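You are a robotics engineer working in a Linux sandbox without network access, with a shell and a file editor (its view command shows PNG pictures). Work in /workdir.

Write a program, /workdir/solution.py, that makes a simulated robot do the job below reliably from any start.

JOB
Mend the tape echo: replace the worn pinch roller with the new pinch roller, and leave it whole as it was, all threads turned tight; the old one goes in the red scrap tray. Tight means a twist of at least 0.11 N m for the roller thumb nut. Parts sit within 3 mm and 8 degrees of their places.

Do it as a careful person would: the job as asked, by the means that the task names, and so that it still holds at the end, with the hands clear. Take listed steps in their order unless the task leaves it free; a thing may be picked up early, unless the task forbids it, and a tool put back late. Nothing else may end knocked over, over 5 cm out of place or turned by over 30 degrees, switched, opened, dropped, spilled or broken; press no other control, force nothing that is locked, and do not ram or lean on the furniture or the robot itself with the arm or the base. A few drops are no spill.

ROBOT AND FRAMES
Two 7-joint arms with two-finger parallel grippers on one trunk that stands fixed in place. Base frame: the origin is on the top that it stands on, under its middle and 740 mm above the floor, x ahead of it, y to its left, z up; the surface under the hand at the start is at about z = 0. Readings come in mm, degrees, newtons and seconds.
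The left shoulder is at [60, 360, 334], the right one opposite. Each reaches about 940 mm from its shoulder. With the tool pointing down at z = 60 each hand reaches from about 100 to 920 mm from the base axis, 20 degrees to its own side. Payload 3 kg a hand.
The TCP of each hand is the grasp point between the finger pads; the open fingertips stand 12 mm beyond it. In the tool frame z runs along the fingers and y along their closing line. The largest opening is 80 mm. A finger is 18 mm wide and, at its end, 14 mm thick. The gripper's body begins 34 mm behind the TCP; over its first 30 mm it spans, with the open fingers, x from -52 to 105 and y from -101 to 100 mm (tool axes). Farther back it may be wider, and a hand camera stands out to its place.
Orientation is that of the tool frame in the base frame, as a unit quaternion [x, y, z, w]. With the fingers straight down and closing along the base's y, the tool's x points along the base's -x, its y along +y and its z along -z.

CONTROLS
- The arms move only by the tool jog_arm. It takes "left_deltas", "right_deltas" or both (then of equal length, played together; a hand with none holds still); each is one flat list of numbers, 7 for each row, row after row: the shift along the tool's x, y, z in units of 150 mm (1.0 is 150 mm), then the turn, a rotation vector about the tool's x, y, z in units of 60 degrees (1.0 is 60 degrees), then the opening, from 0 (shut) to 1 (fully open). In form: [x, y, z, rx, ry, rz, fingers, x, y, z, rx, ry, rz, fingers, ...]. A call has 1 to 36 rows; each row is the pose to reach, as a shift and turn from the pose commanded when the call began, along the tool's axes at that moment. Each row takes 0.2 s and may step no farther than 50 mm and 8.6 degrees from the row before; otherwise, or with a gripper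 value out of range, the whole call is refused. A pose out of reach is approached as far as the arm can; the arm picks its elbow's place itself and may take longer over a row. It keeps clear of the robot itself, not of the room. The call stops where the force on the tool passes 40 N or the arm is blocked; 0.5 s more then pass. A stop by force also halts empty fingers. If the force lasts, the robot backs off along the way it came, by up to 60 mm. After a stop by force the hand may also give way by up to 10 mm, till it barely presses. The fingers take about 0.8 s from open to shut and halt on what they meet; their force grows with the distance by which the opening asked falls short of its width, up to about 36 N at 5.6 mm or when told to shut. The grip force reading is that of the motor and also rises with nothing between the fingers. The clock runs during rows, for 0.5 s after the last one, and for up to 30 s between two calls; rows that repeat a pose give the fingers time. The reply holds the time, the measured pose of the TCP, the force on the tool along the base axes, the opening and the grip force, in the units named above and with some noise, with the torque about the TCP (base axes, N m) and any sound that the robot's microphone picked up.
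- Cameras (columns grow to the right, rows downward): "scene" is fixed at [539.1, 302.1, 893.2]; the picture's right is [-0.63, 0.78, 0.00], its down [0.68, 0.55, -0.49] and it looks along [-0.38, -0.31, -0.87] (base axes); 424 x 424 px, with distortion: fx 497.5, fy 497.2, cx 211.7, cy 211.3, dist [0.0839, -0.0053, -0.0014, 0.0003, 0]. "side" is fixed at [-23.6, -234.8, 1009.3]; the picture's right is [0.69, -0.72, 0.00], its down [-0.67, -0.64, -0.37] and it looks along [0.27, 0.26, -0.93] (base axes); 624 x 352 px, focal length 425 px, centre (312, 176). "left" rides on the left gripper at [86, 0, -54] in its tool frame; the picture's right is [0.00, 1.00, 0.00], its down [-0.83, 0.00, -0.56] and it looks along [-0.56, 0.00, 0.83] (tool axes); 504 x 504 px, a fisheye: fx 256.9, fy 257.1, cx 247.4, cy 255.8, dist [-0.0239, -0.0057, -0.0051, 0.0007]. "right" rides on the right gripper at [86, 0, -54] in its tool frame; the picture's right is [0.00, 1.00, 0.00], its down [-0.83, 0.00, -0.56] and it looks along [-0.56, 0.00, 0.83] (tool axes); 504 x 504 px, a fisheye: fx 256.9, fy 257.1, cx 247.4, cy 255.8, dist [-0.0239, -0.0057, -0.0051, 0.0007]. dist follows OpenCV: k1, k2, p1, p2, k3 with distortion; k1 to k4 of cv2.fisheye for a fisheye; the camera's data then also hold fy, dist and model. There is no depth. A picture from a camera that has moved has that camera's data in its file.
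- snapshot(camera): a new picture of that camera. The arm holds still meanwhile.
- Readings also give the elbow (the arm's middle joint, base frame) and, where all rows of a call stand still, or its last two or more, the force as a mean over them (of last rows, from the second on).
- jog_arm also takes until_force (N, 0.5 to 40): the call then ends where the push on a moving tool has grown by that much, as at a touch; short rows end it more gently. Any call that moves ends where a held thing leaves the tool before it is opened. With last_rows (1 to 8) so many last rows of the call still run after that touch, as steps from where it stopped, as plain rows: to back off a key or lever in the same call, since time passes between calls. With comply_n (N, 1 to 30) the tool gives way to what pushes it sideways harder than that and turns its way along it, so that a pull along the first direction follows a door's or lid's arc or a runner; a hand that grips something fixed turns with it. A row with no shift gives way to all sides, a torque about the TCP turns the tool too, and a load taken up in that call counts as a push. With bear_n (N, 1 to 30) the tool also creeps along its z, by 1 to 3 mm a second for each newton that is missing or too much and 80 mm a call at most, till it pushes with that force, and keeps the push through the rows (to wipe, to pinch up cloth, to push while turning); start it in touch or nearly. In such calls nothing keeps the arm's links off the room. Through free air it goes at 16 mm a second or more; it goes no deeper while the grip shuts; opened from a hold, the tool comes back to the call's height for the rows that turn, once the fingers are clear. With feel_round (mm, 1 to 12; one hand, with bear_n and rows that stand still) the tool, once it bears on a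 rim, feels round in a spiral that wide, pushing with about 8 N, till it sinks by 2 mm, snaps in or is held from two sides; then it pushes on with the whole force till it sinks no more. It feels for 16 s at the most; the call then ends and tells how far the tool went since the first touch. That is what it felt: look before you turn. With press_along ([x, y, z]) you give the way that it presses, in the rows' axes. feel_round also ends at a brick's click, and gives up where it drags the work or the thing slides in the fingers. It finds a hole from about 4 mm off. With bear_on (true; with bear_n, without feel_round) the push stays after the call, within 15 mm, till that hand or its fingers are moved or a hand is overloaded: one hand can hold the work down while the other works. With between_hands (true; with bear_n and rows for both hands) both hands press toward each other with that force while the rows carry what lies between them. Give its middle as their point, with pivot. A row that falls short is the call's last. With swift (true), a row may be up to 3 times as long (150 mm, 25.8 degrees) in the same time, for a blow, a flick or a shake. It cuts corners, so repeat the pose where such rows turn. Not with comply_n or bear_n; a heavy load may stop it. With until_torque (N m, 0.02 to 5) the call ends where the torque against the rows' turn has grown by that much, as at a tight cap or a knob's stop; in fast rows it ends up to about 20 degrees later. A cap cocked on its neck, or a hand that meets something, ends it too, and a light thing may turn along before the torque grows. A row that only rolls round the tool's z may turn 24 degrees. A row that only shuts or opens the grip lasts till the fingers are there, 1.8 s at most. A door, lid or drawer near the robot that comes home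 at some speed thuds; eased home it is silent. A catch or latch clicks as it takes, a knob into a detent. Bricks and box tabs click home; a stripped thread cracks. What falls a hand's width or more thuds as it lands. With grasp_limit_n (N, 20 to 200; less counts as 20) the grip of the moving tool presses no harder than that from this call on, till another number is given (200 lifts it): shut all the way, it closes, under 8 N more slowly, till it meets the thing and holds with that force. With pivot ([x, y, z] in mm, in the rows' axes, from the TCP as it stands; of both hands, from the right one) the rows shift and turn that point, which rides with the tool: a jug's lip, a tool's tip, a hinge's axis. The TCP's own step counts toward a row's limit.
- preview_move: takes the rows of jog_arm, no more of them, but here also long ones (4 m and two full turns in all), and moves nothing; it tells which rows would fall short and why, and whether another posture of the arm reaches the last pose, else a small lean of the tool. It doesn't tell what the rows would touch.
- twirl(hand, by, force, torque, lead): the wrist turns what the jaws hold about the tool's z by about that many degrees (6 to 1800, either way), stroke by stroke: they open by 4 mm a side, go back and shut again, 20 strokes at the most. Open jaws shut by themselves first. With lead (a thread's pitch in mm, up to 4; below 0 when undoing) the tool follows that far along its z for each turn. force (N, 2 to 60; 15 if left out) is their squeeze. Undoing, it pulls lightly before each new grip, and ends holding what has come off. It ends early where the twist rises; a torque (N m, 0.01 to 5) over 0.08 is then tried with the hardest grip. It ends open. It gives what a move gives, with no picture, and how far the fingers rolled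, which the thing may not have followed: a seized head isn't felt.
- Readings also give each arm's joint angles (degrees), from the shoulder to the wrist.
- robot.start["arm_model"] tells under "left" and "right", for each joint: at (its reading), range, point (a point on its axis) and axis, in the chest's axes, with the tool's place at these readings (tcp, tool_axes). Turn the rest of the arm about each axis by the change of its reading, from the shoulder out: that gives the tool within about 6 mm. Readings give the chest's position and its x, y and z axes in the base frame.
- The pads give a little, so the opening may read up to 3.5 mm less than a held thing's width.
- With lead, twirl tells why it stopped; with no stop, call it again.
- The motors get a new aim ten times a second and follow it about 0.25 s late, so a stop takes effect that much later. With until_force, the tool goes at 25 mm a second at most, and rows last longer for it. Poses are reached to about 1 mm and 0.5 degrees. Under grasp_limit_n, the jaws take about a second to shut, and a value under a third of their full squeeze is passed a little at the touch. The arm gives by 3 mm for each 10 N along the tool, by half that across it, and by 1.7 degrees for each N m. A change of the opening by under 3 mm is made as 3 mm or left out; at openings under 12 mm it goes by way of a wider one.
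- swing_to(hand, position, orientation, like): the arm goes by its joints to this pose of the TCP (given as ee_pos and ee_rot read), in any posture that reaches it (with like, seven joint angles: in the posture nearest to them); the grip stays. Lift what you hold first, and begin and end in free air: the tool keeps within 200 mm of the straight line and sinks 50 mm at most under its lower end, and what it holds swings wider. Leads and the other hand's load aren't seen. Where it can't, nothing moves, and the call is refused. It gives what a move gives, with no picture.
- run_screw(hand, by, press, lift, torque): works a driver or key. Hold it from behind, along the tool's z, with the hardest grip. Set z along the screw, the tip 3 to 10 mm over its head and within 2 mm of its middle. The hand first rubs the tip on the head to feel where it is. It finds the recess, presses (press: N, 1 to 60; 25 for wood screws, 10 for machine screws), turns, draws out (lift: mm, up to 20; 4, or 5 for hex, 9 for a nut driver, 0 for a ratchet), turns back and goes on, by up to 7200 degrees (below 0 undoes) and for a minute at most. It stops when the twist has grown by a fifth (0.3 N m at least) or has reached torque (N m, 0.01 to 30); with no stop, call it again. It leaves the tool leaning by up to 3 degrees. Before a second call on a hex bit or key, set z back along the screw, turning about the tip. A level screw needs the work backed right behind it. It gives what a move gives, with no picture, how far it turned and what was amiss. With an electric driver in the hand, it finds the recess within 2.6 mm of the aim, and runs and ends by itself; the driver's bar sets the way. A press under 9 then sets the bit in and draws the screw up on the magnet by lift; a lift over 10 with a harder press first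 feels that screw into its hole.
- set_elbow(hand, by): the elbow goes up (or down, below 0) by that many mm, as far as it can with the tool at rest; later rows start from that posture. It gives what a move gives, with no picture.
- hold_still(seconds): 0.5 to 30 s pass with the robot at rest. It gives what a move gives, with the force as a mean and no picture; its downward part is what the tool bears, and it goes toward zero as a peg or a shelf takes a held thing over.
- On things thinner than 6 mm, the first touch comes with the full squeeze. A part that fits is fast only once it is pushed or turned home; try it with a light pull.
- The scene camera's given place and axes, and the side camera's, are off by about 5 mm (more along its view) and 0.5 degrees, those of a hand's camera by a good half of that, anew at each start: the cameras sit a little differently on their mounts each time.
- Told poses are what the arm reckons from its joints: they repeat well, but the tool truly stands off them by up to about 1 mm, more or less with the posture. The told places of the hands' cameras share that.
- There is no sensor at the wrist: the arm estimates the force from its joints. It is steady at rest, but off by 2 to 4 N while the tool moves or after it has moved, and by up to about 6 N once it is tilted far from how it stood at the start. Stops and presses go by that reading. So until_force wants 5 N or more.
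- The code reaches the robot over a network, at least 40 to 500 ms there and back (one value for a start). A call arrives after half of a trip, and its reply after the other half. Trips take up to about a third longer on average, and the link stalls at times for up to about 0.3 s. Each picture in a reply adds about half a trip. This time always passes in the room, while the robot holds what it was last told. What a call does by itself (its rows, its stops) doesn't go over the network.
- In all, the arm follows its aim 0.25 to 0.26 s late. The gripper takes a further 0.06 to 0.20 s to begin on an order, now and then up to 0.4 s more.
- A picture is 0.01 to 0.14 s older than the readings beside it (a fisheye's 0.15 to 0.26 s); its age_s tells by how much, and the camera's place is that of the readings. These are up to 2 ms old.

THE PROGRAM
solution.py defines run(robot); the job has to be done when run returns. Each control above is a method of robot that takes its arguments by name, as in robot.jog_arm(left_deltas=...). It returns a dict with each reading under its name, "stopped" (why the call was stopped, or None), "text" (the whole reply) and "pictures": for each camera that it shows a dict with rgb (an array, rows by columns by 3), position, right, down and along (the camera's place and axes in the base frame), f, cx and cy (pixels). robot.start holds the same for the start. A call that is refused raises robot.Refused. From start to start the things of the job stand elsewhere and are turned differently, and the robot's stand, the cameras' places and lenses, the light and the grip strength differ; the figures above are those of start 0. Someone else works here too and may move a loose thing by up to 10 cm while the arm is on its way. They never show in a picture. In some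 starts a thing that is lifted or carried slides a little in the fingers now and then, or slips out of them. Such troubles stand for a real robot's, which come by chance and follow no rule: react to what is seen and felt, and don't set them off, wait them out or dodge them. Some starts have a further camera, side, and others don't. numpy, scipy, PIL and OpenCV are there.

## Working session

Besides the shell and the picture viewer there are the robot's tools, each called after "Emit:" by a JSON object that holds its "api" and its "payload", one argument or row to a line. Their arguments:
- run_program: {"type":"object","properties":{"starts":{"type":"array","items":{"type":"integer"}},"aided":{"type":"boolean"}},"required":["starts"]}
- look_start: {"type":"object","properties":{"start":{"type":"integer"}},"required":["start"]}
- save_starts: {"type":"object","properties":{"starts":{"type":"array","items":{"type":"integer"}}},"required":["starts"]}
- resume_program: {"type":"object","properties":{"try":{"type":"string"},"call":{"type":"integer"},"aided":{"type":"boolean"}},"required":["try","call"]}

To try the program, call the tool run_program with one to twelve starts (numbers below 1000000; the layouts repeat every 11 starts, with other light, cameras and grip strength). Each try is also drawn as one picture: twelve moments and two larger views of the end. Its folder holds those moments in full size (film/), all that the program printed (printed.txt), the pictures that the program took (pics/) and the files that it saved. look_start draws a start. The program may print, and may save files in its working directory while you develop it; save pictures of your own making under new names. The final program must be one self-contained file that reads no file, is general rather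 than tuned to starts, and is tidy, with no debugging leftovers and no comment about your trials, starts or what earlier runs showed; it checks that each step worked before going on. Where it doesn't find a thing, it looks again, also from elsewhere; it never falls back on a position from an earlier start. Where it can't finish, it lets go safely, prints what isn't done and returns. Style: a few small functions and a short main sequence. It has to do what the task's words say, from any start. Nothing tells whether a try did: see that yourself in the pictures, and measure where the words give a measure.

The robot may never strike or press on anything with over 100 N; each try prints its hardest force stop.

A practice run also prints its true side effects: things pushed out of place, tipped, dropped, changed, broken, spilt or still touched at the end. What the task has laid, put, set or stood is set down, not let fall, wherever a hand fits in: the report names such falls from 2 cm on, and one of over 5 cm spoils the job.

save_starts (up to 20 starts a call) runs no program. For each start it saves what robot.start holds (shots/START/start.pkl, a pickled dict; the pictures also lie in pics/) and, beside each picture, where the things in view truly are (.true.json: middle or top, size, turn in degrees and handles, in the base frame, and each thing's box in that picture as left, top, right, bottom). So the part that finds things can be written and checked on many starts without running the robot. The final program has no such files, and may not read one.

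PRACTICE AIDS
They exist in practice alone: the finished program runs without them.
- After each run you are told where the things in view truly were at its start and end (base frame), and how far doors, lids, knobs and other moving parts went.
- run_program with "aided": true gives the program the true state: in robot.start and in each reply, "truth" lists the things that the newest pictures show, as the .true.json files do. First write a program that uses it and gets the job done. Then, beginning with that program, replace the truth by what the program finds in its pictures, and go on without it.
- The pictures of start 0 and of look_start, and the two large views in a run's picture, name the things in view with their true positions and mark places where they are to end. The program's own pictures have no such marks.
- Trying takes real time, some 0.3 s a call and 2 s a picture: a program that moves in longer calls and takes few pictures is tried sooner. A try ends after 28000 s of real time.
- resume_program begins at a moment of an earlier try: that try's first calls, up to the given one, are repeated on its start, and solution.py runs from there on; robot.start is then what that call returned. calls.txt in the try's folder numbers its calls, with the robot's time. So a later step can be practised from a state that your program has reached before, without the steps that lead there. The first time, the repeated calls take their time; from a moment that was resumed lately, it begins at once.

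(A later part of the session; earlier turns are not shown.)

```bash
cd /workdir && cat src/[a-d]_*.py
```

```text
"""Replace the pinch roller of a tape echo.

Lengths are in mm and angles in degrees, in the base frame. A hand's pose is
[x, y, z, yaw, pitch]. A thing's place is [x, y, z, yaw, lean about x, lean about y],
where z is its foot's height before it leans about its middle.
The machine's origin lies under the roller's spindle, with x toward its back.
"""
from collections import namedtuple
from contextlib import suppress
from functools import partial

import cv2
import numpy as np
from scipy.ndimage import maximum_filter1d
from scipy.spatial.transform import Rotation

DECK, COVER, SPINDLE_TOP, TRAY_FLOOR = 62, 72, 110, 4
LEAD, TIGHT = 1.0, 0.16
TRAVEL, PLAY = 145, 14
REST_POSTURE = [0, -42, 0, 112, 0, 110, 0]
UP = np.array([0, 0, 1.0])


class Trouble(Exception):
    """A step did not work."""


def wrapped(angle, period=360):
    return (angle + period / 2) % period - period / 2


def apart(a, b):
    return np.hypot(a[..., 0] - b[..., 0], a[..., 1] - b[..., 1])


def excess(amount):
    return np.maximum(0, amount) ** 2


def lattice(*values):
    return np.stack(np.meshgrid(*values, indexing="ij"), -1).reshape(-1, len(values)).astype(float)


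def in_batches(function, rows):
    return np.concatenate([function(batch) for batch in np.array_split(rows, len(rows) // 2000 + 1)])


def raised(pose, z):
    return np.array([*pose[:2], z, *pose[3:]])


def tool_axes(pose):
    """The fingers point down, leaning toward the heading yaw by pitch; the camera trails."""
    return Rotation.from_euler("ZY", pose[..., 3:] * [1, -1] + [0, 180], degrees=True)


def attitude(place):
    lean = Rotation.from_rotvec(place[..., [4, 5, 5]] * [1, 1, 0], degrees=True)
    return lean * Rotation.from_rotvec(place[..., 3:4] * UP, degrees=True)


def leaning(place):
    return np.hypot(place[..., 4], place[..., 5])


def beside(place, x, y, z):
    """The place at x, y in the frame of an upright thing, at the height z."""
    return np.array([*(place[:2] + attitude(place).apply([x, y, 0])[:2]), z, place[3], 0, 0])


def middle(thing, place):
    return place[..., :3] + thing.height / 2 * UP


# ---------------------------------------------------------------- the things

# red over green, green over blue, and lightness against the surroundings
GREEN, RED, BRASS, RUST = (-0.65, 0.62, 0), (0.95, 0.1, 0), (0.33, 0.88, 0.1), (0.52, 0.76, 0)
BLACK, STEEL, WHITE = (0.05, 0.05, -0.25), (0.05, 0.25, 0.1), (0.08, 0.25, 0.2)


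class Thing:
    """Boxes (x0, x1, y0, y1, top) that it fills, and a sketch of its edges. A part also has a
    width in the fingers, the TCP's height over its foot, and its foot's height on the machine."""

    def __init__(self, name, boxes, sketch=(), width=0, grip=0, seat=0, round=False):
        self.name, self.boxes, self.sketch = name, np.array(boxes), np.array([row for rows in sketch for row in rows])
        self.width, self.grip, self.seat, self.round = width, grip, seat, round
        self.height, self.size = self.boxes[:, 4].max(), 1.5 * np.abs(self.boxes[:, :4]).max()


def polyline(*corners):
    return np.vstack([np.linspace(a, b, 7, endpoint=False) for a, b in zip(corners, corners[1:])] + [corners[-1]])


def oblong(x0, x1, y0, y1):
    return polyline((x0, y0, 0), (x1, y0, 0), (x1, y1, 0), (x0, y1, 0), (x0, y0, 0))


def circle(radius, count=24):
    angles = np.linspace(0, 2 * np.pi, count + 1)
    return radius / np.cos(np.pi / count) * np.c_[np.cos(angles), np.sin(angles), 0 * angles]


def strokes(line, colour, face, wall=0):
    """For each piece of an edge: its ends, a spot farther in, the normals of its two faces, the spot's colour."""
    a, b = line[:-1], line[1:]
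    spots = 0.36 * (a + b) + 0.28 * a.mean(axis=0)
    return np.stack(np.broadcast_arrays(a, b, spots, wall * np.cross(b - a, UP), face, colour), axis=1)


def prism(outline, foot, top, colour):
    return np.vstack([strokes(outline + z * UP, colour, up * UP, top - foot) for z, up in {foot: -1, top: 1}.items()])


def hood_sketch(x, y, top):
    """The knob shows no clear edges: only the colour in their middles tells the roof from the open foot."""
    corners = np.array([(x, y, 0), (-x, y, 0), (-x, -y, 0), (x, -y, 0)])
    walls = [strokes(polyline(a, b, b + top * UP, a + top * UP, a), GREEN, a + b) for a, b in zip(corners, np.roll(corners, 1, 0))]
    foot, roof = (strokes(oblong(-x, x, -y, y) + z * UP, GREEN, up * UP) for z, up in ((0, -1), (top, 1)))
    knob = strokes(circle(10.5, 30) + 75 * UP, BLACK, UP)
    foot[:, 2], knob[:, 1], knob[:, 2] = 0, knob[:, 0], 70 * UP
    return [*walls, foot, roof, knob]


def disc(name, radius, height, colour, hubs, **handling):
    """A disc is sketched as seen from x, with the two flanks of its wall."""
    flanks = np.vstack([strokes(polyline((0, y, 0), (0, y, height)), colour, (1, 0, 0)) for y in (-radius, radius)])
    flanks[:, 2] = flanks[:, 2] * [0, 0.6, 1] + [0.8 * radius, 0, 0]
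    rings = [strokes(line + z * UP, tone, up * UP) for z, up in ((0, -1), (height, 1))
             for line, tone in [(circle(3.3, 8), BLACK)] + [(circle(hub, 12), BRASS) for hub in hubs]]
    sketch = [prism(circle(radius), 0, height, colour), flanks, *rings]
    return Thing(name, [(*0.9 * radius * np.array([-1, 1, -1, 1]), height)], sketch, round=True, **handling)


NUT = disc("thumb nut", 13, 12, STEEL, [], width=24, grip=13.5, seat=101)
WASHER = disc("washer", 14, 8, WHITE, [], width=26, grip=14, seat=92)
WORN = disc("worn roller", 18.5, 16, RUST, [9], width=37, grip=14, seat=76)
NEW = disc("new roller", 18.5, 16, BLACK, [9], width=37, grip=14, seat=76)
HOOD = Thing("hood", [(-38, 38, -46, 46, 61), (-10, 10, -10, 10, 76)], hood_sketch(37, 45, 59), width=22, grip=75, seat=DECK)
MACHINE = Thing("tape echo",
                [(-65, 121, -73, 202, DECK), (59, 107, -14, 184, COVER), (-27, 39, -42, 42, 68), (0, 17, 66, 180, 80),
                 (33, 39, 57, 63, 80), (33, 39, 183, 189, 80), (22, 28, -3, 3, 95),
                 (-6, 6, -6, 6, NEW.seat), (-3, 3, -3, 3, SPINDLE_TOP)],
                [prism(oblong(-65, 121, -73, 202), DECK, DECK, STEEL), prism(oblong(-59, 115, -67, 196), DECK, DECK, STEEL),
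                 prism(oblong(59, 106.5, -14, 183.5), DECK, COVER, RUST), prism(oblong(-26.5, 39, -41.5, 41.5), DECK, 68, STEEL)])
KNOBS = Thing("front knobs", [(-80, -60, 35, 155, 45)])
TRAY = Thing("tray", [(-51, 51, -51, 51, TRAY_FLOOR), (50, 55, -55, 55, 35), (-55, -50, -55, 55, 35),
                      (-55, 55, 50, 55, 35), (-55, 55, -55, -50, 35)],
             [prism(oblong(-55, 55, -55, 55), 0, 34, RED), prism(oblong(-51, 51, -51, 51), 34, TRAY_FLOOR, RED)])
LEAFLET = Thing("leaflet", [(0.73 * (top - 30), 210, -212, 212, top) for top in range(30, 271, 30)],
                [strokes(polyline((193, -210, 265), (0, -210, 0), (0, 0, 0), (0, 210, 0), (193, 210, 265)), WHITE, UP)])
PAD = polyline((-8.5, 41.4, -9.8), (-8.5, 49, -9.8), (-8.5, 49, 4.3), (10.3, 49, 4.3), (10.3, 41.4, 4.3))
PADS = Thing("open finger pads", [(0, 0, 0, 0, 0)], [strokes(PAD * [1, side, 1], BLACK, (-1, 0, 0)) for side in (1, -1)])
TRUNK = Thing("trunk", [(-120, 64, -25, 25, 107), (-45, 45, -45, 45, 50), (-80, 20, -22, 22, 900)])
ARM_BASE = Thing("arm base", [(-100, 75, -100, 100, 80), (-70, 70, -70, 70, 420)])
CLUTTER = Thing("piece of something else", [(-15, 15, -15, 15, 100)])
ON_COVER = {NUT: 15, WASHER: 75, WORN: 145, NEW: 145}


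# ---------------------------------------------------------------- seeing

def blur(image, sigma):
    return cv2.GaussianBlur(image, (0, 0), sigma)


class View:
    """A hand camera's picture as maps of edge direction and of colour, both freed of the lighting."""

    def __init__(self, picture, shift):
        self.lens, self.eye = picture, picture["position"] + shift
        self.axes = np.array([picture["right"], picture["down"], picture["along"]])
        rgb = blur(picture["rgb"].astype(np.float32), 1)
        dx, dy = cv2.Sobel(rgb, -1, 1, 0), cv2.Sobel(rgb, -1, 0, 1)
        xx, yy, xy = (dx * dx).sum(axis=2), (dy * dy).sum(axis=2), (dx * dy).sum(axis=2)
        usual = cv2.dilate(xx + yy, np.ones((3, 3))) + 3 * np.median((xx + yy)[100:400, 100:400])
        self.edges = np.dstack([(xx - yy) / usual, 2 * xy / usual])
        white_gripper = np.median(rgb[460:490, 200:300], axis=(0, 1))
        levels = np.log(rgb * white_gripper.mean() / white_gripper + 4)
        tint, light = -np.diff(levels, axis=2), levels.mean(axis=2)
        self.colours = np.dstack([tint / np.sqrt((tint ** 2).sum(axis=2, keepdims=True) + 0.1),
                                  0.3 * np.tanh(2 * (light - blur(light, 20)))])

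    def pixels(self, points):
        x, y, z = np.moveaxis(np.float32((points - self.eye) @ self.axes.T), -1, 0)
        lens, r = self.lens, np.hypot(x, y) + 1e-6
        angle = np.arctan2(r, z)
        scale = angle * np.polyval(np.float32([*lens["dist"][::-1], 1]), angle ** 2) / r
        return np.float32(np.stack([lens["f"] * x * scale + lens["cx"], lens["fy"] * y * scale + lens["cy"]], -1))

    def colours_at(self, points):
        return cv2.remap(self.colours, self.pixels(points), None, cv2.INTER_LINEAR, borderValue=(9, 9, 9))

    def shows_table(self, points):
        """Whether each point has the table's tint, which is the commonest one."""
        some = self.colours_at(lattice(range(40, 540, 20), range(-550, 540, 20), [0])[None])[0]
        table = some[(apart(some[:, None], some) < 0.12).sum(axis=1).argmax()]
        return apart(self.colours_at(points), table) < 0.25

    def likeness(self, thing, places, sigma):
        """For each place, how well the edges and colours of the thing would fit the picture."""
        turn, middles = attitude(places), middle(thing, places)
        if thing.round:
            x, y, _ = turn.inv().apply(self.eye - middles).T
            turn = turn * Rotation.from_rotvec(np.arctan2(y, x)[:, None] * UP)
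        axes, eyes = turn.as_matrix(), turn.inv().apply(self.eye - middles)
        points = thing.sketch[:, :3] - thing.height / 2 * UP
        wall, face = (eyes @ thing.sketch[:, k].T > np.sum(points[:, 0] * thing.sketch[:, k], axis=1) for k in (3, 4))
        a, b, spots = (points[:, k] @ axes.transpose(0, 2, 1) + middles[:, None] for k in range(3))
        a, b = self.pixels(a), self.pixels(b)
        edges = cv2.remap(blur(self.edges, sigma), (a + b) / 2, None, cv2.INTER_LINEAR) * np.hypot(1, sigma / 1.2)
        x, y = np.moveaxis(b - a, -1, 0)
        length = np.hypot(x, y) + 1e-6
        cos, sin, weights = (y * y - x * x) / length ** 2, -2 * x * y / length ** 2, (wall | face) * np.minimum(length, 4) + 1e-9
        weights *= 1.01 - sum(term * np.average(term, 1, weights, keepdims=True) for term in (cos, sin))
        alike = np.exp(-((self.colours_at(spots) - thing.sketch[:, 5]) ** 2).sum(axis=2) / 0.2)
        return np.average(edges[..., 0] * cos + edges[..., 1] * sin, 1, weights) + 0.5 * np.average(alike, 1, face + 1e-9)


def match(views, thing, seeds, spread, doubt=lambda places: 0, agreeing=2):
    """Climb from ever fewer of the seeds to the score and place that some of the views agree on most."""
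    def scores(sigma, places):
        return np.sort([view.likeness(thing, places, sigma) for view in views], axis=0)[-agreeing:].mean(axis=0) - doubt(places)

    best, found, chance = seeds, in_batches(partial(scores, 2), seeds), np.random.default_rng(0)
    for step, sigma in enumerate((2, 2, 1, 1, 1, 0.5, 0.5, 0.5, 0.5, 0.5)):
        best = best[np.argsort(-found)[:max(16, len(seeds) // (200 * 2 ** step))]]
        tries = np.concatenate([[best], best + 0.73 ** step * chance.normal(size=(40, *best.shape)) * spread])
        each = in_batches(partial(scores, sigma), tries.reshape(-1, 6)).reshape(len(tries), -1)
        found, best = each.max(axis=0), tries[each.argmax(axis=0), np.arange(len(best))]
    return found.max(), best[found.argmax()]


# ---------------------------------------------------------------- the arms

def filled(way, step, turn):
    """The poses after the first, with more between them so that no step is too long."""
    poses = []
    for a, b in zip(way, way[1:]):
        count = max(1, np.linalg.norm((b - a)[:3]) / step, np.linalg.norm((b - a)[3:]) / turn)
        poses += list(np.linspace(a, b, int(np.ceil(count)) + 1)[1:])
    return poses


class Arm:
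    def __init__(self, robot, side):
        model = robot.start["arm_model"][side]
        self.robot, self.side, self.reply = robot, side, robot.start
        self.shoulder = np.add(robot.start["chest position"], model["point"][0])
        self.roll_sign = -np.sign(np.dot(model["axis"][6], model["tool_axes"][2]))
        self.roll_range = model["range"][6]
        self.opening, self.resting, self.by_faces, self.heard, self.camera_shift = 80, False, False, "", np.zeros(3)
        self.take_reading()

    def read(self, name):
        return np.asarray(self.reply[f"{self.side}_{name}"], float)

    def bearing(self, place):
        return np.degrees(np.arctan2(place[1] - self.shoulder[1], place[0] - self.shoulder[0]))

    def take_reading(self):
        """Go on from the measured pose; the wrist joint tells the yaw's whole turns."""
        place, self.axes = self.read("ee_pos"), Rotation.from_quat(self.read("ee_rot"))
        x, y, _ = self.axes.as_matrix().T
        about = self.bearing(place) + self.roll_sign * self.read("joint angles")[6]
        yaw = about + wrapped(np.degrees(np.arctan2(-y[0], y[1])) - about)
        self.pose = np.array([*place, yaw, -np.degrees(np.arcsin(x[2]))])

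    def rows(self, poses):
        rows, last = [], np.zeros(3)
        for pose in poses:
            turn = (self.axes.inv() * tool_axes(pose)).as_rotvec(degrees=True)
            if np.linalg.norm(turn - last) > 180:
                turn *= 1 - 360 / np.linalg.norm(turn)
            shift, last = self.axes.inv().apply(pose[:3] - self.pose[:3]), turn
            rows += [*shift / 150, *turn / 60, self.opening / 80]
        return {f"{self.side}_deltas": [float(v) for v in rows]}

    def call(self, control, **arguments):
        self.reply = getattr(self.robot, control)(**arguments)
        self.resting = False
        self.heard += str(self.reply.get("heard", ""))
        self.take_reading()
        return self.reply["stopped"] or ""

    def follow(self, way, step=25, **options):
        """Move through the poses; False if the hand was stopped or fell short."""
        poses = filled([self.pose, *way], step, 7.5)
        for i in range(0, len(poses), 22):
            batch = poses[i:i + 22]
            stopped = self.call("jog_arm", **self.rows(batch), **options)
            if stopped or np.linalg.norm(self.pose[:3] - batch[-1][:3]) > 5:
                return False
            self.pose = (self.pose + batch[-1]) / 2
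            self.axes = Rotation.concatenate([self.axes, tool_axes(batch[-1])]).mean()
        return True

    def lower(self, pose, step=2.5, force=12):
        """Feel the way to a pose; False if the hand met something. An early stop may be false."""
        for _ in range(2):
            if self.follow([pose], step, until_force=force):
                return True
            if "changed by" not in (self.reply["stopped"] or "") or self.pose[2] < pose[2] + 8:
                break
        return False

    def press(self, force, **options):
        """Bear down, then ease off: under load the hand would spring on as it opens."""
        self.call("jog_arm", **self.rows([self.pose] * 8), bear_n=force, **options)
        if self.read("finger_force") > 10:
            self.call("jog_arm", **self.rows([self.pose] * 10), bear_n=2, comply_n=3)

    def grip(self, opening):
        self.opening = opening
        self.follow([self.pose, self.pose])

    def holds(self, part):
        width = part.height if self.by_faces else part.width
        least = 0.7 if part is HOOD else width - 4
        return self.opening == 0 and self.read("finger_force") > 10 and least < self.read("opening") < width + 2.5

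    def can_follow(self, way):
        poses = filled([self.pose, *way], 30, 10)
        poses = poses[::-(len(poses) // 36 + 1)][::-1]
        return "short" not in self.robot.preview_move(**self.rows(poses))["text"]

    def strain(self, poses):
        """0 for an easy pose, growing toward the ends of the reach and the wrist's roll."""
        along = tool_axes(poses).apply(UP)
        wrist = poses[:, :3] - 207 * along - self.shoulder
        depth = np.sum(wrist * along, axis=1)
        span = np.hypot(np.linalg.norm(wrist - depth[:, None] * along, axis=1) - 88, depth)
        roll = self.roll_sign * (poses[:, 3] - self.bearing(poses[0]))
        spare = np.minimum(roll - self.roll_range[0], self.roll_range[1] - roll)
        return excess((330 - span) / 80) + excess((span - 630) / 65) + excess((40 - spare) / 25)

    def across(self, start, goal):
        """Closely spaced poses from start to goal, bent round the arm's own base."""
        poses = np.array([start, *filled([start, goal], 20, 7)])
        offset = poses[:, :2] - self.shoulder[:2]
        radius = np.linalg.norm(offset, axis=1)
        least = np.linspace(min(radius[0], 340), min(radius[-1], 340), len(poses))
        poses[:, :2] += offset * np.maximum(0, least / radius - 1)[:, None]
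        return poses

    def lift_elbow(self):
        """The elbow wanders sideways over many moves, toward the walls and the trunk."""
        with suppress(self.robot.Refused):
            self.call("set_elbow", hand=self.side, by=300)

    def rest(self):
        """Stand high in front of the own shoulder, out of the other arm's way."""
        home = np.array([340, 1.08 * self.shoulder[1], 620, 0, 0])
        for share in 0, 0.3, 0.3, 0.5, 0.5, 0.5:
            if self.resting:
                return
            self.follow([raised(self.pose, max(self.pose[2], 340))])
            if share:
                self.follow([self.pose + share * (raised(home, 400) - self.pose)])
            with suppress(self.robot.Refused):
                self.call("swing_to", hand=self.side, position=home[:3].tolist(), orientation=[0, 1, 0, 0], like=REST_POSTURE)
                self.resting = True

    def look(self):
        return View(self.robot.snapshot(camera=self.side)["pictures"][self.side], self.axes.apply(self.camera_shift))

    def calibrate(self):
        """At rest, learn from the open fingers in its picture how the camera sits on its mount."""
        tcp = np.array([*self.pose[:4], 0, 0])
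        seeds = tcp + lattice(*[np.arange(-9, 10, 1.5)] * 3, [0], [0], [0])
        _, seen = match([self.look()], PADS, seeds, [1.5, 1.5, 1.5, 0, 0, 0])
        self.camera_shift = self.axes.inv().apply((tcp - seen)[:3])
```

```bash
cd /workdir && cat src/[e-f]_*.py
```

```text
# ---------------------------------------------------------------- what is known of the table

class Bench:
    def __init__(self, robot):
        self.robot, self.arms = robot, [Arm(robot, "left"), Arm(robot, "right")]
        self.places, self.misses = {}, []
        self.fixtures = [(TRUNK, np.zeros(6))] + [(ARM_BASE, np.r_[arm.shoulder[:2], 0, 0, 0, 0]) for arm in self.arms]

    def gaps(self, points, but):
        """For each box near the points: the height of its top, and how far beside it each point lies."""
        low, high = points.reshape(-1, 3).min(axis=0), points.reshape(-1, 3).max(axis=0)
        for thing, place in [*self.places.items(), (KNOBS, self.places[MACHINE]), *self.fixtures]:
            if thing not in but and apart(place, np.clip(place[:3], low, high)) < thing.size + 30:
                local = (points - place[:3]) @ attitude(beside(place, 0, 0, 0)).as_matrix()
                foot = place[2] + thing.size / 3 * (leaning(place) > 8)
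                for x0, x1, y0, y1, top in thing.boxes:
                    yield foot + top, apart(local, np.clip(local[..., :2], (x0, y0), (x1, y1)))

    def clearance(self, points, but=(), floor=0):
        """How far each point is from all that stands higher than the floor."""
        room = np.full(points.shape[:-1], 999.0)
        for top, gap in self.gaps(points, but):
            if top > floor + 1:
                room = np.minimum(room, np.hypot(gap, np.maximum(0, points[..., 2] - top)))
        return room

    def heights(self, points, but, margin=0, limit=99):
        """How high the things stand within a margin round each point."""
        heights = np.zeros(points.shape[:-1])
        for top, gap in self.gaps(points, but):
            if top < limit:
                heights[(gap <= margin) & (heights < top)] = top
        return heights

    def seat(self, part):
        return beside(self.places[MACHINE], 6 if part is HOOD else 0, 0, part.seat)

    def on_cover(self, part):
        return beside(self.places[MACHINE], 83, ON_COVER[part], COVER)

    def on_spindle(self, place):
        return apart(place, self.places[MACHINE]) < 14 and place[2] > DECK - 5

    def make_way_for(self, arm):
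        for other in self.arms:
            if other is not arm:
                other.rest()


def hand_points(poses, opening, held=None):
    """For each pose, points on the fingers, the body, its two attachments, the wrist and the load."""
    pad = opening / 2
    load = [] if held is None else [held.width / 2] if held.round else [20, 40, 60]
    points = np.vstack([
        lattice([-9, -3, 3, 9], np.outer([-1, 1], pad + np.array([1, 7, 14])).ravel(), [11]),
        lattice([-9, 9], [-pad - 14, pad + 14], [0]),
        lattice([-10, 10], [-pad - 21, pad + 21], [-15]), lattice([-11, 11], [-pad - 28, pad + 28], [-25]),
        lattice([-22, 22], np.linspace(-101, 101, 13), [-34, -50, -70, -110]),
        lattice([-52], [-16, 0, 16], [-42, -54, -66, -80]), lattice([-37], [-16, 16], [-42]),
        lattice([50, 70, 88, 105], [-14, 14], [-49, -64, -78]),
        *[circle(radius, 16) + z * UP for radius, z in [(48, -110), (62, -170), (62, -240)]],
        *[circle(radius, 16) + held.grip * UP for radius in load]])
    return points @ tool_axes(poses).as_matrix().transpose(0, 2, 1) + poses[:, None, :3]


def way_between(bench, arm, start, goal, held=None):
    """Poses from over the start to over the goal: high when empty, low with a load."""
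    poses = arm.across(start, goal)
    points = hand_points(poses, arm.opening, held)
    needed = poses[:, 2] + (bench.heights(points, [held], PLAY, limit=300) + PLAY - points[..., 2]).max(axis=1)
    poses[:, 2] = np.maximum(maximum_filter1d(needed, 3), held.grip + 24 if held else np.maximum(poses[:, 2], TRAVEL))
    poses[0, 2] = max(poses[0, 2], start[2])
    return list(poses)


def travel(bench, arm, goal, held=None):
    """Go over everything in the way, to stand over the goal."""
    bench.make_way_for(arm)
    way = way_between(bench, arm, arm.pose, goal, held)
    return arm.follow(way[:1], step=15) and arm.follow(way[1:])


# ---------------------------------------------------------------- finding things

def views_over_table(bench):
    left, right = bench.arms
    for arm, x, y in (left, 390, 300), (left, 390, 0), (right, 390, -300), (right, 260, -60), (right, 460, -520), (left, 280, 130):
        bench.make_way_for(arm)
        if arm.follow([raised(arm.pose, max(arm.pose[2], 400)), np.array([x, y, 400, 0, -20])], step=40):
            yield arm.look()


def views_round(bench, place):
    """Views of a place from as many sides as the arms can reach, and then of the whole table."""
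    for arm in sorted(bench.arms, key=lambda arm: arm.resting):
        frame = np.array([*place[:3], arm.bearing(place), 0, 0])
        bench.make_way_for(arm)
        for x, y in (60, 70), (60, -70), (150, 0), (-60, 0):
            pose = np.array([*beside(frame, x, y, 200)[:4], -20])
            if arm.can_follow(way_between(bench, arm, arm.pose, pose)) and travel(bench, arm, pose):
                yield arm.look()
    yield from views_over_table(bench)


def recognise(thing, views, further, best_guess):
    """Take further views until the best guess is convincing; with more views, a weaker one will do."""
    while True:
        if len(views) > 2:
            score, place = best_guess()
            if score > max((0.82 if thing.width else 0.68) - 0.04 * len(views), 0.42):
                return place
        views.append(next(further, None))
        if views[-1] is None:
            raise Trouble(f"the {thing.name} is nowhere to be seen")


def dropped(bench, thing, places):
    """The heights at which the places would come to rest on what is under them. Things roll in below the knobs."""
    points = (thing.sketch[::4, 0] - thing.height / 2 * UP) @ attitude(places).as_matrix().transpose(0, 2, 1)
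    under = bench.heights(places[:, None, :3] + points, [thing, KNOBS], limit=SPINDLE_TOP)
    return (under - points[..., 2]).max(axis=1) - thing.height / 2


def all_over(step, z, yaws):
    return lattice(range(40, 700, step), range(-700, 700, step), [z], yaws, [0], [0])


def strewn(bench, thing, about, reach, leans, count):
    """Random places round about, where the thing would rest leaning by one of the angles."""
    chance = np.random.default_rng(0)
    places = about * [1, 1, 0, 1, 0, 0] + chance.normal(size=(count, 6)) * [reach, reach, 0, 10 if thing is MACHINE else 90, 0, 0]
    axes = np.radians(places[:, 3] + 90 * chance.integers(4, size=count))
    places[:, 4:] = chance.choice(leans, (count, 1)) * np.c_[np.cos(axes), np.sin(axes)]
    places[:, 2] = in_batches(partial(dropped, bench, thing), places) if thing.width else 0
    return places


def doubts(bench, part, places):
    """What speaks against each place of a part. A disc sits squarely on the spindle, though it may
    be caught part of the way down, and much looks like the nut."""
    middles, leaflet, off = middle(part, places), bench.places[LEAFLET], apart(places, bench.places[MACHINE])
    x, y, _ = attitude(leaflet).inv().apply(middles - leaflet[:3]).T
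    printed = (x > 0) & (abs(y) < 215)
    far = np.clip(apart(places, bench.places[part]) - 100, 0, 200) / 1500
    afloat, caught = places[:, 2] - dropped(bench, part, places), part.round & (off < 3) & (places[:, 2] < SPINDLE_TOP)
    unsupported = np.maximum(0, np.where(caught, -afloat, abs(afloat) - 3)) / 40
    missed = sum(cost * (apart(places, pose) < 12) for cost, pose in bench.misses)
    mistaken = 0.12 * (part is NUT) * (1 + (off < 14))
    askew = (off < 14) * ((leaning(places) > 8) + np.maximum(0, off - 1.5) / 14)
    taken = sum(np.linalg.norm(middles - middle(other, at), axis=1) < 9
                for other, at in bench.places.items() if other.round and other is not part)
    return printed + far + unsupported + missed + mistaken + part.round * (askew + taken)


def best_guess(bench, views, thing):
    """The likeliest place round the last known one, or after many views anywhere;
    then the way of lying there that suits all views best."""
    about, reach, doubt = bench.places[thing], 30 * len(views), partial(doubts, bench, thing)
    if not thing.width:
        return match(views, thing, strewn(bench, thing, about, reach, [0], 30000), [4, 4, 0, 2, 0, 0])
    leans, free = [0, 15, 30, 60, 90] if thing.round else [0, 15, 90, 150], [2, 2, 2, 4, 5, 5]
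    seeds = strewn(bench, thing, about, reach, [0, 0, *leans], 60000)
    _, near = match(views, thing, np.vstack([seeds, all_over(5, 0, [0])]) if len(views) > 6 else seeds, free, doubt)
    level = [2, 2, 2 * (thing.round and bench.on_spindle(near)), 4, 0, 0]
    guesses = [match(views, thing, strewn(bench, thing, near, 8, [lean], 3000), free if lean else level, doubt, len(views))
               for lean in leans]
    _, place = max(guesses, key=lambda guess: guess[0] - 0.06 * (leaning(guess[1]) > 0))
    return match(views, thing, place[None], np.zeros(6), doubt)


def search(bench, lost):
    """Look from several sides for a thing that has gone astray, maybe along with the machine under it."""
    views, further = [], views_round(bench, bench.places[lost])
    for thing in [MACHINE, lost] if bench.heights(bench.places[lost][None, :3], [lost])[0] >= DECK else [lost]:
        place, yaw = recognise(thing, views, further, lambda: best_guess(bench, views, thing)), bench.places[thing][3]
        bench.places[thing] = np.r_[place[:3], yaw + wrapped(place[3] - yaw, 180), place[4:]]


def find(bench, arm, thing):
    """See where exactly a thing is, from where the hand stands; search if it isn't there.
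    The farther from its known place it seems to be, the more convincing the sight must be."""
    known, span = bench.places[thing], range(-12, 13, 2)
    turn, lean = 0 if thing.round else 1.5, 3 if leaning(known) else 0
    seeds = known + lattice(span, span, [0], turn * np.arange(-4, 5, 2) if turn else [0], [0], [0])
    score, place = match([arm.look()], thing, seeds, [1.5, 1.5, 0, turn, lean, lean])
    if score > max(0.42, 0.34 + apart(place, known) / 50):
        bench.places[thing] = place
    else:
        search(bench, thing)
    return bench.places[thing]


def covered(views, points):
    return ~np.any([view.shows_table(points) for view in views], axis=0)


def clutter(bench, views):
    """Places on a grid where the table is covered, though no known thing stands there."""
    grid = lattice(np.arange(-10, 740, 10), np.arange(-800, 790, 10), [0]).reshape(75, -1, 3)
    unknown = blur(np.float32(covered(views, grid) & (bench.clearance(grid) > 30)), 1)
    return [np.r_[point, 0, 0, 0] for point in grid[1::3, 1::3][unknown[1::3, 1::3] > 0.3]]


def survey(bench):
    """Find all that matters from high above. The hood shows where the machine is.
    Unlike the core of a roll of tape, the new roller has bare table round it."""
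    for arm in bench.arms:
        arm.rest()
        arm.calibrate()
    from_rest, further = [arm.look() for arm in bench.arms], views_over_table(bench)
    near = [next(further) for _ in range(3)]

    def locate(thing, views, seeds, doubt=lambda places: 0):
        bench.places[thing] = recognise(thing, views, further, lambda: match(views, thing, seeds, [4, 4, 0, 3, 0, 0], doubt))

    def enclosed(places):
        return 0.4 * covered(near, places[:, None, :3] + circle(25, 12)).mean(axis=1)

    locate(HOOD, near, all_over(12, DECK, range(-90, 90, 15)))
    locate(MACHINE, near, np.array([beside(bench.places[HOOD] + [0, 0, 0, turn, 0, 0], -6, 0, 0) for turn in (0, 180)]))
    locate(TRAY, near, all_over(12, 0, range(0, 90, 15)))
    locate(LEAFLET, near, all_over(12, 0, range(-90, 91, 6)))
    locate(NEW, near + from_rest, all_over(5, 0, [0]), enclosed)
    bench.places.update({part: bench.seat(part) for part in (HOOD, NUT, WASHER, WORN)})
    bench.fixtures += [(CLUTTER, place) for place in clutter(bench, near)]
```

```bash
cd /workdir && cat src/[g-h]_*.py; cat src/y_dev.py; cat tmp/res14x.py
```

```text
# ---------------------------------------------------------------- choosing a hand and its way

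Leg = namedtuple("Leg", "cost arm take give goal")
YAWS, PITCHES, TOO_AWKWARD = np.arange(-300, 301, 4.0), (-51, -45, -30, -15, 0, 15, 30), 7


def axis_in_hand(place, poses):
    return tool_axes(poses).inv().apply(attitude(place).apply(UP))


def overturned(part, place):
    return part is HOOD and leaning(place) > 120


def grip_point(part, place, pitch):
    """Where the TCP goes to hold a part; with slanting fingers it stays a little higher.
    The hood is held by its knob, or by an upright wall if it lies on that."""
    x, y, z = attitude(place).as_matrix().T
    offset = z * (part.grip - part.height / 2)
    if part.round:
        offset = abs(offset) * UP
    elif overturned(part, place):
        offset = (36 * x if abs(x[2]) < abs(y[2]) else 44 * y) - 30 * z
    cos, sin = np.cos(np.radians(pitch)), abs(np.sin(np.radians(pitch)))
    return middle(part, place) + offset + (12 * (cos - 1) + 10 * sin) * UP


def holding_poses(bench, arm, part, place, yaws, pitch):
    """The poses that hold the part at a place, and how awkward each is."""
    poses = lattice(*grip_point(part, place, pitch)[:, None], yaws, [pitch])
    room = bench.clearance(hand_points(poses, part.width + PLAY), [part], place[2]).min(axis=1)
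    tried = sum((apart(place, pose) < 12) & (abs(wrapped(yaws - pose[3], 180)) < 15) for _, pose in bench.misses)
    return poses, arm.strain(poses) + excess((20 - room) / 17) + 4 * (room < 1.5) + abs(pitch) / 70 + 1.5 * tried


def legs(bench, arm, part, place, goal):
    """Ways for a hand to bring the part to the goal. One that leans is swung as upright as may be;
    a disc on its rim may also be carried by its faces, to where there is room for that."""
    tipped, plumb = leaning(place) > 8, bench.on_spindle(place) or bench.on_spindle(goal)
    pitches = [0] if plumb and not tipped else PITCHES
    keep_turn = part is HOOD and not tipped
    turn = wrapped(goal[3] - place[3]) if keep_turn else 0
    turning = abs(YAWS[:, None] - YAWS) / (0.01 if keep_turn else 500)
    ends = [(holding_poses(bench, arm, part, place, YAWS, pitch), holding_poses(bench, arm, part, goal, YAWS + turn, pitch))
            for pitch in pitches]
    for i, j in np.ndindex(len(ends), len(ends)) if tipped else zip(range(len(ends)), range(len(ends))):
        (takes, taking), (gives, giving) = ends[i][0], ends[j][1]
        in_hand = axis_in_hand(place, takes)
        lean = np.degrees(np.arccos(np.clip(tool_axes(gives[0]).apply(in_hand)[:, 2], -1, 1)))
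        rim_in_way, skew = overturned(part, place) * (in_hand[:, 2] < 0.65), in_hand[:, 1] ** 2
        skew = np.minimum(11 * skew, 6.6 - 5 * skew) if part.round else 100 * skew
        taking = taking + skew + 9 * rim_in_way + abs(YAWS - arm.pose[3]) / 3000
        costs = (taking + np.interp(lean, [0, 30, 60, 90, 110, 180], [0, 0.3, 2, 2, 3, 9]))[:, None] + giving + turning
        for some in np.array_split(np.arange(len(YAWS)), 50):
            t, g = some[costs[some].min(axis=1).argmin()], some[costs[:, some].min(axis=0).argmin()]
            for t, g in {(t, costs[t].argmin()), (costs[:, g].argmin(), g)}:
                yield Leg(costs[t, g], arm, takes[t], gives[g], goal)


def hanging(part, place, take, give):
    """How far under the TCP the part reaches, once it is swung from one pose of the hand to the other."""
    points = attitude(place).apply(part.sketch[:, 0] - part.height / 2 * UP) + middle(part, place) - take[:3]
    return -(tool_axes(give) * tool_axes(take).inv()).apply(points)[:, 2].min()


def settled(part, place, leg):
    """How the part will come to rest after a leg: on its foot or on its side."""
    axis = tool_axes(leg.give).apply(axis_in_hand(place, leg.take))
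    if axis[2] > 0.55:
        return leg.goal
    lean = 90 * np.cross(UP, axis)[:2] / np.hypot(*axis[:2])
    return np.array([*leg.goal[:2], leg.goal[2] + (part.width - part.height) / 2, 0, *lean])


def hood_stands(bench):
    """Bare spots of the table near the hood but away from the other work, with a cost each."""
    hood, spots = bench.places[HOOD], lattice(range(100, 640, 15), range(-700, 700, 15), [0])
    crowding = sum(excess((150 - apart(spots, bench.places[other])) / 30) for other in (NEW, TRAY))
    crowding += sum(excess((260 - apart(spots, arm.shoulder)) / 70) for arm in bench.arms)
    costs = apart(spots, hood) / 300 + crowding + excess((200 - spots[:, 0]) / 100) + 99 * (bench.clearance(spots, [HOOD]) < 80)
    for _ in range(8):
        best = costs.argmin()
        yield costs[best], np.r_[spots[best], hood[3], 0, 0]
        costs[apart(spots, spots[best]) < 60] = 99


def goals_for(bench, part, aim):
    """Where the part may go next, with a cost each. The cover also serves to right a part, or to grip it afresh."""
    place = bench.places[part]
    if part is HOOD:
        if aim == "aside" or place[2] > 2 or leaning(place) > 8:
            return hood_stands(bench)
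        return [(0, bench.seat(HOOD))] + [(cost + 4, stand) for cost, stand in hood_stands(bench)]
    cover = bench.on_cover(part)
    if aim == "aside" or leaning(place) > 8 or aim == "seat" and bench.on_spindle(place):
        return [(0, cover)]
    goal = bench.seat(part) if aim == "seat" else raised(bench.places[TRAY], TRAY_FLOOR)
    if apart(place, cover) < 15:
        return [(0, goal)]
    return [(0, goal), (0.5 + min(leg.cost for arm in bench.arms for leg in legs(bench, arm, part, cover, goal)), cover)]


def first_followable(bench, part, choices):
    """The first leg that its arm can really follow. An end that proves out of reach isn't tried again."""
    barred = set()
    for leg in choices:
        arm, taking, giving = leg.arm, (leg.arm, *leg.take), (leg.arm, *leg.give)
        if taking not in barred and giving not in barred:
            bench.make_way_for(arm)
            arm.opening = part.width + PLAY
            there = [*way_between(bench, arm, arm.pose, leg.take), leg.take]
            if arm.can_follow([*there, *way_between(bench, arm, leg.take, leg.give, part), leg.give]):
                return leg
            barred.add(giving if arm.can_follow(there) else taking)
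    return None


def next_leg(bench, part, aim):
    """An easy leg toward the aim from where the arms stand, or else the easiest one from their rest."""
    place = bench.places[part]
    choices = sorted((leg._replace(cost=leg.cost + cost + 0.2 * arm.resting) for cost, goal in goals_for(bench, part, aim)
                      for arm in bench.arms for leg in legs(bench, arm, part, place, goal)), key=lambda leg: leg.cost)
    for limit in min(choices[0].cost + 1, TOO_AWKWARD), TOO_AWKWARD:
        leg = first_followable(bench, part, [leg for leg in choices if leg.cost < limit])
        if leg:
            return leg
        for arm in bench.arms:
            arm.rest()
    raise Trouble(f"no hand can move the {part.name}")


def arrived(bench, part, aim):
    place = bench.places[part]
    if part is HOOD and aim == "aside":
        goal, near = raised(place, 0), 1
    elif aim == "tray":
        goal, near = raised(bench.places[TRAY], TRAY_FLOOR), 35
    else:
        goal, near = (bench.seat(part), 6) if aim == "seat" else (bench.on_cover(part), 15)
    return apart(place, goal) < near and abs(place[2] - goal[2]) < 2 and leaning(place) < 8


# ---------------------------------------------------------------- handling the parts

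def above(pose, part):
    """The pose drawn back along the fingers till they are clear of the part."""
    along = tool_axes(pose).apply(UP)
    return pose + np.r_[along / along[2] * (part.height - part.grip + 28), 0, 0]


def touch_down(arm):
    """If anything is in the fingers, lower it onto whatever is below."""
    loaded = arm.opening == 0 and arm.read("opening") > 0.7 and arm.read("finger_force") > 10
    if loaded:
        arm.lower(raised(arm.pose, 10), step=1.5, force=6)
    return loaded


def let_go(arm, part):
    arm.grip(part.width + PLAY)
    arm.follow([above(arm.pose, part)], step=10)
    arm.lift_elbow()


def reach(bench, arm, part, pose):
    """Stand just over the pose of a grip."""
    over = above(pose, part)
    near = apart(arm.pose, over) < 12 and np.abs(arm.pose - over)[3:].max() < 3
    return (near or travel(bench, arm, over)) and arm.lower(over)


def take(bench, part, leg):
    """Look closely and grip the part; False if the grip has to be planned anew."""
    arm, expected = leg.arm, bench.places[part]
    arm.by_faces = abs(axis_in_hand(expected, leg.take)[1]) > 0.64
    if reach(bench, arm, part, leg.take):
        place = find(bench, arm, part)
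        if np.abs(place - expected)[:3].max() > 7:
            return False
        pose = np.r_[grip_point(part, place, leg.take[4]), leg.take[3:]]
        highest = pose[2] + part.height - part.grip + 9 + part.width / 2 * np.sin(np.radians(leaning(place)))
        if reach(bench, arm, part, pose) and (arm.lower(pose) or arm.pose[2] < highest):
            arm.grip(0)
    if arm.holds(part):
        bench.misses = []
        return True
    bench.misses.append((0.05 if arm.opening else 0.15, np.r_[bench.places[part][:3], leg.take[3]]))
    let_go(arm, part)
    search(bench, part)
    return False


def aimed(bench, arm, part, leg):
    """Look at what the part is to go into or onto, and move the pose of giving it along with that."""
    if leg.goal[2] not in (part.seat, TRAY_FLOOR):
        return leg.give
    base = TRAY if leg.goal[2] == TRAY_FLOOR else MACHINE
    before, after = bench.places[base], find(bench, arm, base)
    x, y, _ = attitude(before).inv().apply(leg.give[:3] - before[:3])
    return np.r_[beside(after, x, y, leg.give[2])[:3], leg.give[3] + wrapped(after[3] - before[3], 90), leg.give[4]]


def set_down(arm, part, pose):
    """Lower the part till it rests on something; True if that is at about the height of the pose."""
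    rests = not arm.lower(raised(pose, pose[2] - 9), step=1.5, force=6)
    return rests and arm.holds(part) and arm.pose[2] < pose[2] + 9


def slide_on(arm, part, pose):
    """Lower the part to its seat, or the nut to its thread 6 mm over that; if it stops short, feel for the bore."""
    set_down(arm, part, pose)
    if arm.holds(part) and arm.pose[2] > pose[2] + (7 if part is NUT else 3):
        arm.press(6, feel_round=4)
    return arm.holds(part) and arm.pose[2] < pose[2] + 7 and apart(arm.pose, pose) < 7


def snap_on(arm, part, pose):
    """Press the hood home over its plate till it clicks, trying it a little turned if need be."""
    for turn in (0, 2.5, -2.5):
        arm.heard = ""
        set_down(arm, part, pose + [0, 0, 0, turn, 0])
        for force in 15, 30:
            if arm.holds(part) and "snap" not in arm.heard:
                arm.press(force, comply_n=3)
        if "snap" in arm.heard or not arm.holds(part):
            break
        arm.follow([raised(pose, pose[2] + 14)], step=8)
    return "snap" in arm.heard and arm.holds(part)


def unscrew(arm):
    if not any("come off" in arm.call("twirl", hand=arm.side, by=-1800, lead=-LEAD, force=30) for _ in range(6)):
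        raise Trouble("the thumb nut does not come off")


def screw_tight(arm):
    """Run the nut down its whole thread, and try that it takes the torque without turning on.
    Between the turns the hand rises again, so that the fingertips stay off the washer."""
    rolled = []

    def tighten(by):
        stopped = arm.call("twirl", hand=arm.side, by=by, lead=LEAD, force=20, torque=TIGHT)
        rolled.append(abs(arm.reply["fingers rolled"]))
        arm.grip(NUT.width + PLAY)
        arm.follow([raised(arm.pose, max(arm.pose[2], NUT.seat + NUT.grip + 3))])
        return "twist" in stopped

    return (any(tighten(1800) for _ in range(4)) and sum(rolled) > 4 * 360
            and any(tighten(40) and rolled[-1] < 4 for _ in range(4)))


def put(bench, part, leg):
    """Carry the held part to the leg's goal and fit it there; False if that fails."""
    arm = leg.arm
    if not (travel(bench, arm, leg.give, part) and arm.holds(part)):
        return False
    pose = aimed(bench, arm, part, leg)
    fit = set_down if not bench.on_spindle(leg.goal) else snap_on if part is HOOD else slide_on
    if not (travel(bench, arm, pose, part) and fit(arm, part, pose)):
        return False
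    if part is NUT and fit is slide_on:
        if arm.pose[2] < pose[2] + 2:
            bench.places[NUT][4] = 180
            return False
        return screw_tight(arm)
    return True


def deliver(bench, part, leg):
    """Put the gripped part at the leg's goal, or failing that back, and see where it has got to."""
    arm, taken, place = leg.arm, leg.arm.pose, bench.places[part]
    if part is NUT and bench.on_spindle(place):
        unscrew(arm)
    give = raised(leg.give, leg.goal[2] + hanging(part, place, taken, leg.give))
    done = put(bench, part, leg._replace(give=give))
    back = not done and arm.holds(part) and travel(bench, arm, taken, part) and set_down(arm, part, taken)
    if not (done or back):
        touch_down(arm)
    if not back:
        bench.places[part] = np.r_[arm.pose[:2], settled(part, place, leg)[2:]]
    let_go(arm, part)
    if (done or back) and (part.round or leaning(place) < 8):
        find(bench, arm, part)
    else:
        search(bench, part)
    return done


def bring(bench, part, aim):
    """Move a part until it has been put at its aim and is seen there, wherever it gets to meanwhile."""
    for _ in range(24):
        leg = next_leg(bench, part, aim)
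        if take(bench, part, leg) and deliver(bench, part, leg) and arrived(bench, part, aim):
            return
    raise Trouble(f"the {part.name} does not get to its place")


def clear_hands(bench):
    """Set down whatever is still held, and go to rest."""
    for arm in bench.arms:
        with suppress(bench.robot.Refused):
            if touch_down(arm):
                arm.grip(arm.read("opening") + PLAY)
            arm.rest()


def run(robot):
    bench = Bench(robot)
    steps = [("hood off", HOOD, "aside"), ("thumb nut off", NUT, "aside"), ("washer off", WASHER, "aside"),
             ("worn roller into the tray", WORN, "tray"), ("new roller on", NEW, "seat"),
             ("washer on", WASHER, "seat"), ("thumb nut on and tight", NUT, "seat"), ("hood on", HOOD, "seat")]
    try:
        survey(bench)
        while steps:
            bring(bench, *steps[0][1:])
            steps.pop(0)
    except (Trouble, robot.Refused) as why:
        print(f"Stopped: {why}. Not done: {', '.join(step[0] for step in steps)}.")
    clear_hands(bench)


# ================================================================ dev harness
import time as _time, pickle as _pk, sys as _sys, traceback as _tb
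np.set_printoptions(precision=1, suppress=True, linewidth=250)
_NAMES = {'green roller hood': 'hood', 'roller thumb nut': 'thumb nut', 'white roller washer': 'washer', 'worn pinch roller': 'worn roller', 'new pinch roller': 'new roller', 'red scrap tray inside': 'tray', 'tape echo': 'echo', 'tape echo leaflet': 'leaflet'}
def log(*a):
    with open('log.txt', 'a') as f: print(*a, file=f)
class _Spy:
    def __init__(s, robot):
        s._r, s.start, s.Refused, s.n, s.truth, s.seen = robot, robot.start, robot.Refused, 0, {}, {}
        s._note(robot.start)
    def _note(s, r):
        s.seen = {_NAMES.get(t['name'], t['name']): t for t in r.get('truth') or []}
        for k, t in s.seen.items():
            o = s.truth.get(k)
            if o != t: log('      T', k, t.get('centre', t.get('top')), 'yaw', t.get('yaw'), 'tilt', t.get('tilt'), t.get('foot_top_z'))
            s.truth[k] = t
    def __getattr__(s, name):
        def call(**kw):
            who = [f.name for f in _tb.extract_stack()[:-1] if f.name not in ('<lambda>', '<module>', 'call', 'run', '_run', '_run_code', '_run_module_as_main', 'follow', 'bring', '<genexpr>', '<listcomp>', 'look', 'recognise', 'locate')][-4:]
            try: r = getattr(s._r, name)(**kw)
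            except s.Refused as e:
                log('REFUSED', name, e); raise
            s.n += 1
            args = {k: (len(v) // 7 if k.endswith('deltas') else v) for k, v in kw.items()}
            if name == 'snapshot':
                p = dict(r['pictures'][kw['camera']]); p['png'] = cv2.imencode('.png', p.pop('rgb'))[1]
                side = kw['camera']
                _pk.dump(dict(pic=p, truth=r.get('truth'), who=who, side=side, last=s.__dict__.get('last_' + side), note=s.__dict__.get('note')), open('p%03d.pkl' % s.n, 'wb'))
                log(s.n, 'snap', side, '>'.join(who), s.__dict__.get('note', ''))
            elif name == 'preview_move':
                log(s.n, 'preview', args, r['text'][:200].replace('\n', ' | ') if 'short' in r['text'] else 'ok')
            else:
                side = kw.get('hand') or ('left' if 'left_deltas' in kw else 'right')
                R = Rotation.from_quat(r[side + '_ee_rot']).as_matrix()
                s.__dict__['last_' + side] = {k[len(side) + 1:]: v for k, v in r.items() if k.startswith(side)}
                extra = {k: v for k, v in r.items() if 'rolled' in k or 'first touch' in k or 'heard' in k or 'sound' in k}
                log(s.n, 't%.0f' % r['time'], '>'.join(who), name[:5], side[0], {k: v for k, v in args.items() if k != 'hand'}, np.array(r[side + '_ee_pos']), 'y%.1f p%.1f' % (np.degrees(np.arctan2(-R[0, 1], R[1, 1])), -np.degrees(np.arcsin(R[2, 0]))),
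                    'op', r[side + '_opening'], 'g', r[side + '_finger_force'], 'F', r[side + '_wrist_force'], 'q', np.round(r[side + '_joint angles']).astype(int), extra or '', (r['stopped'] or '')[:140])
            if 'truth' in r: s._note(r)
            return r
        return call
def _err(rb, thing, p):
    t = rb.truth.get({'tape echo': 'echo'}.get(thing.name, thing.name))
    if t is None: return ''
    if thing is TRAY: return 'err %s' % (np.r_[p[:2] - t['top'][:2], wrapped(p[3] - t['yaw'], 90)],)
    q = np.r_[t['centre'], t['yaw'] + 90, 0, 0].astype(float)
    if thing is MACHINE: q = beside(q, -22, -65, 0)
    elif thing is LEAFLET: q = beside(q, -96, 0, 0)
    else: q[2] -= thing.height / 2
    e = (p - q)[:4]; e[3] = 0 if thing.round else wrapped(e[3])
    return 'err %s tilt %s%s' % (e, t['tilt'], '  <<<<' if np.abs(e[:3]).max() > 4 else '')
_match = match
def match(views, thing, seeds, *more):
    t = _time.process_time(); s, p = _match(views, thing, seeds, *more)
    log('      M', thing.name, len(views), 'views', len(seeds), 'score %.2f' % s, p, _err(_RB[0], thing, p) if _RB else '', '%.1fs' % (_time.process_time() - t))
    return s, p
_next_leg = next_leg
def next_leg(bench, part, aim):
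    t = _time.process_time(); leg = _next_leg(bench, part, aim)
    log('   LEG', part.name, aim, leg.arm.side, 'cost %.2f' % leg.cost, leg.take, leg.give, leg.goal, '%.1fs' % (_time.process_time() - t))
    return leg
_find, _search = find, search
def find(bench, arm, thing):
    bench.robot.note = ('find', thing.name, bench.places[thing].copy(), bench.places[MACHINE].copy())
    return _find(bench, arm, thing)
def search(bench, thing):
    bench.robot.note = ('search', thing.name, bench.places[thing].copy(), bench.places[MACHINE].copy(), {t.name: p.copy() for t, p in bench.places.items()})
    log('   SEARCH', thing.name, bench.places[thing])
    return _search(bench, thing)
_RB = []
_run = run
def run(robot):
    _RB.append(_Spy(robot))
    try: _run(_RB[0])
    except Exception:
        log(_tb.format_exc()); raise

def run(robot):
    robot = _Spy(robot); _RB.append(robot)
    bench = Bench(robot)
    if robot.start['time'] > 500:
        P={MACHINE:[271,-215.7,0,8,0,0],HOOD:[325,-370,0,9,0,0],TRAY:[93,150,0,-2,0,0],NEW:[121,-70,0,0,0,0],WASHER:[341,-126,72,0,0,0],WORN:[92,151,4,0,0,0],NUT:[350,-188,72,0,0,0]}
        P[LEAFLET]=beside(np.array([542,-30,0,3,0,0.]),-96,0,0)
    else:
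        P={MACHINE:[289,-166.6,0,22,0,0],HOOD:[356,-309,0,22,0,0],TRAY:[199,195,0,-13,0,0],NEW:[224,-381,0,0,0,0],WASHER:[333,-67,72,0,0,0],WORN:[199,196,4,0,0,0],NUT:[355,-123,72,0,0,0]}
        P[LEAFLET]=beside(np.array([563,-184,0,2,0,0.]),-96,0,0)
    bench.places={k:np.array(v,float) for k,v in P.items()}
    for arm in bench.arms:
        arm.rest(); arm.grip(80); arm.calibrate()
    try:
        search(bench, NEW)
        bring(bench, NEW, "seat")
    except Trouble as why: print(why)
    clear_hands(bench)
```

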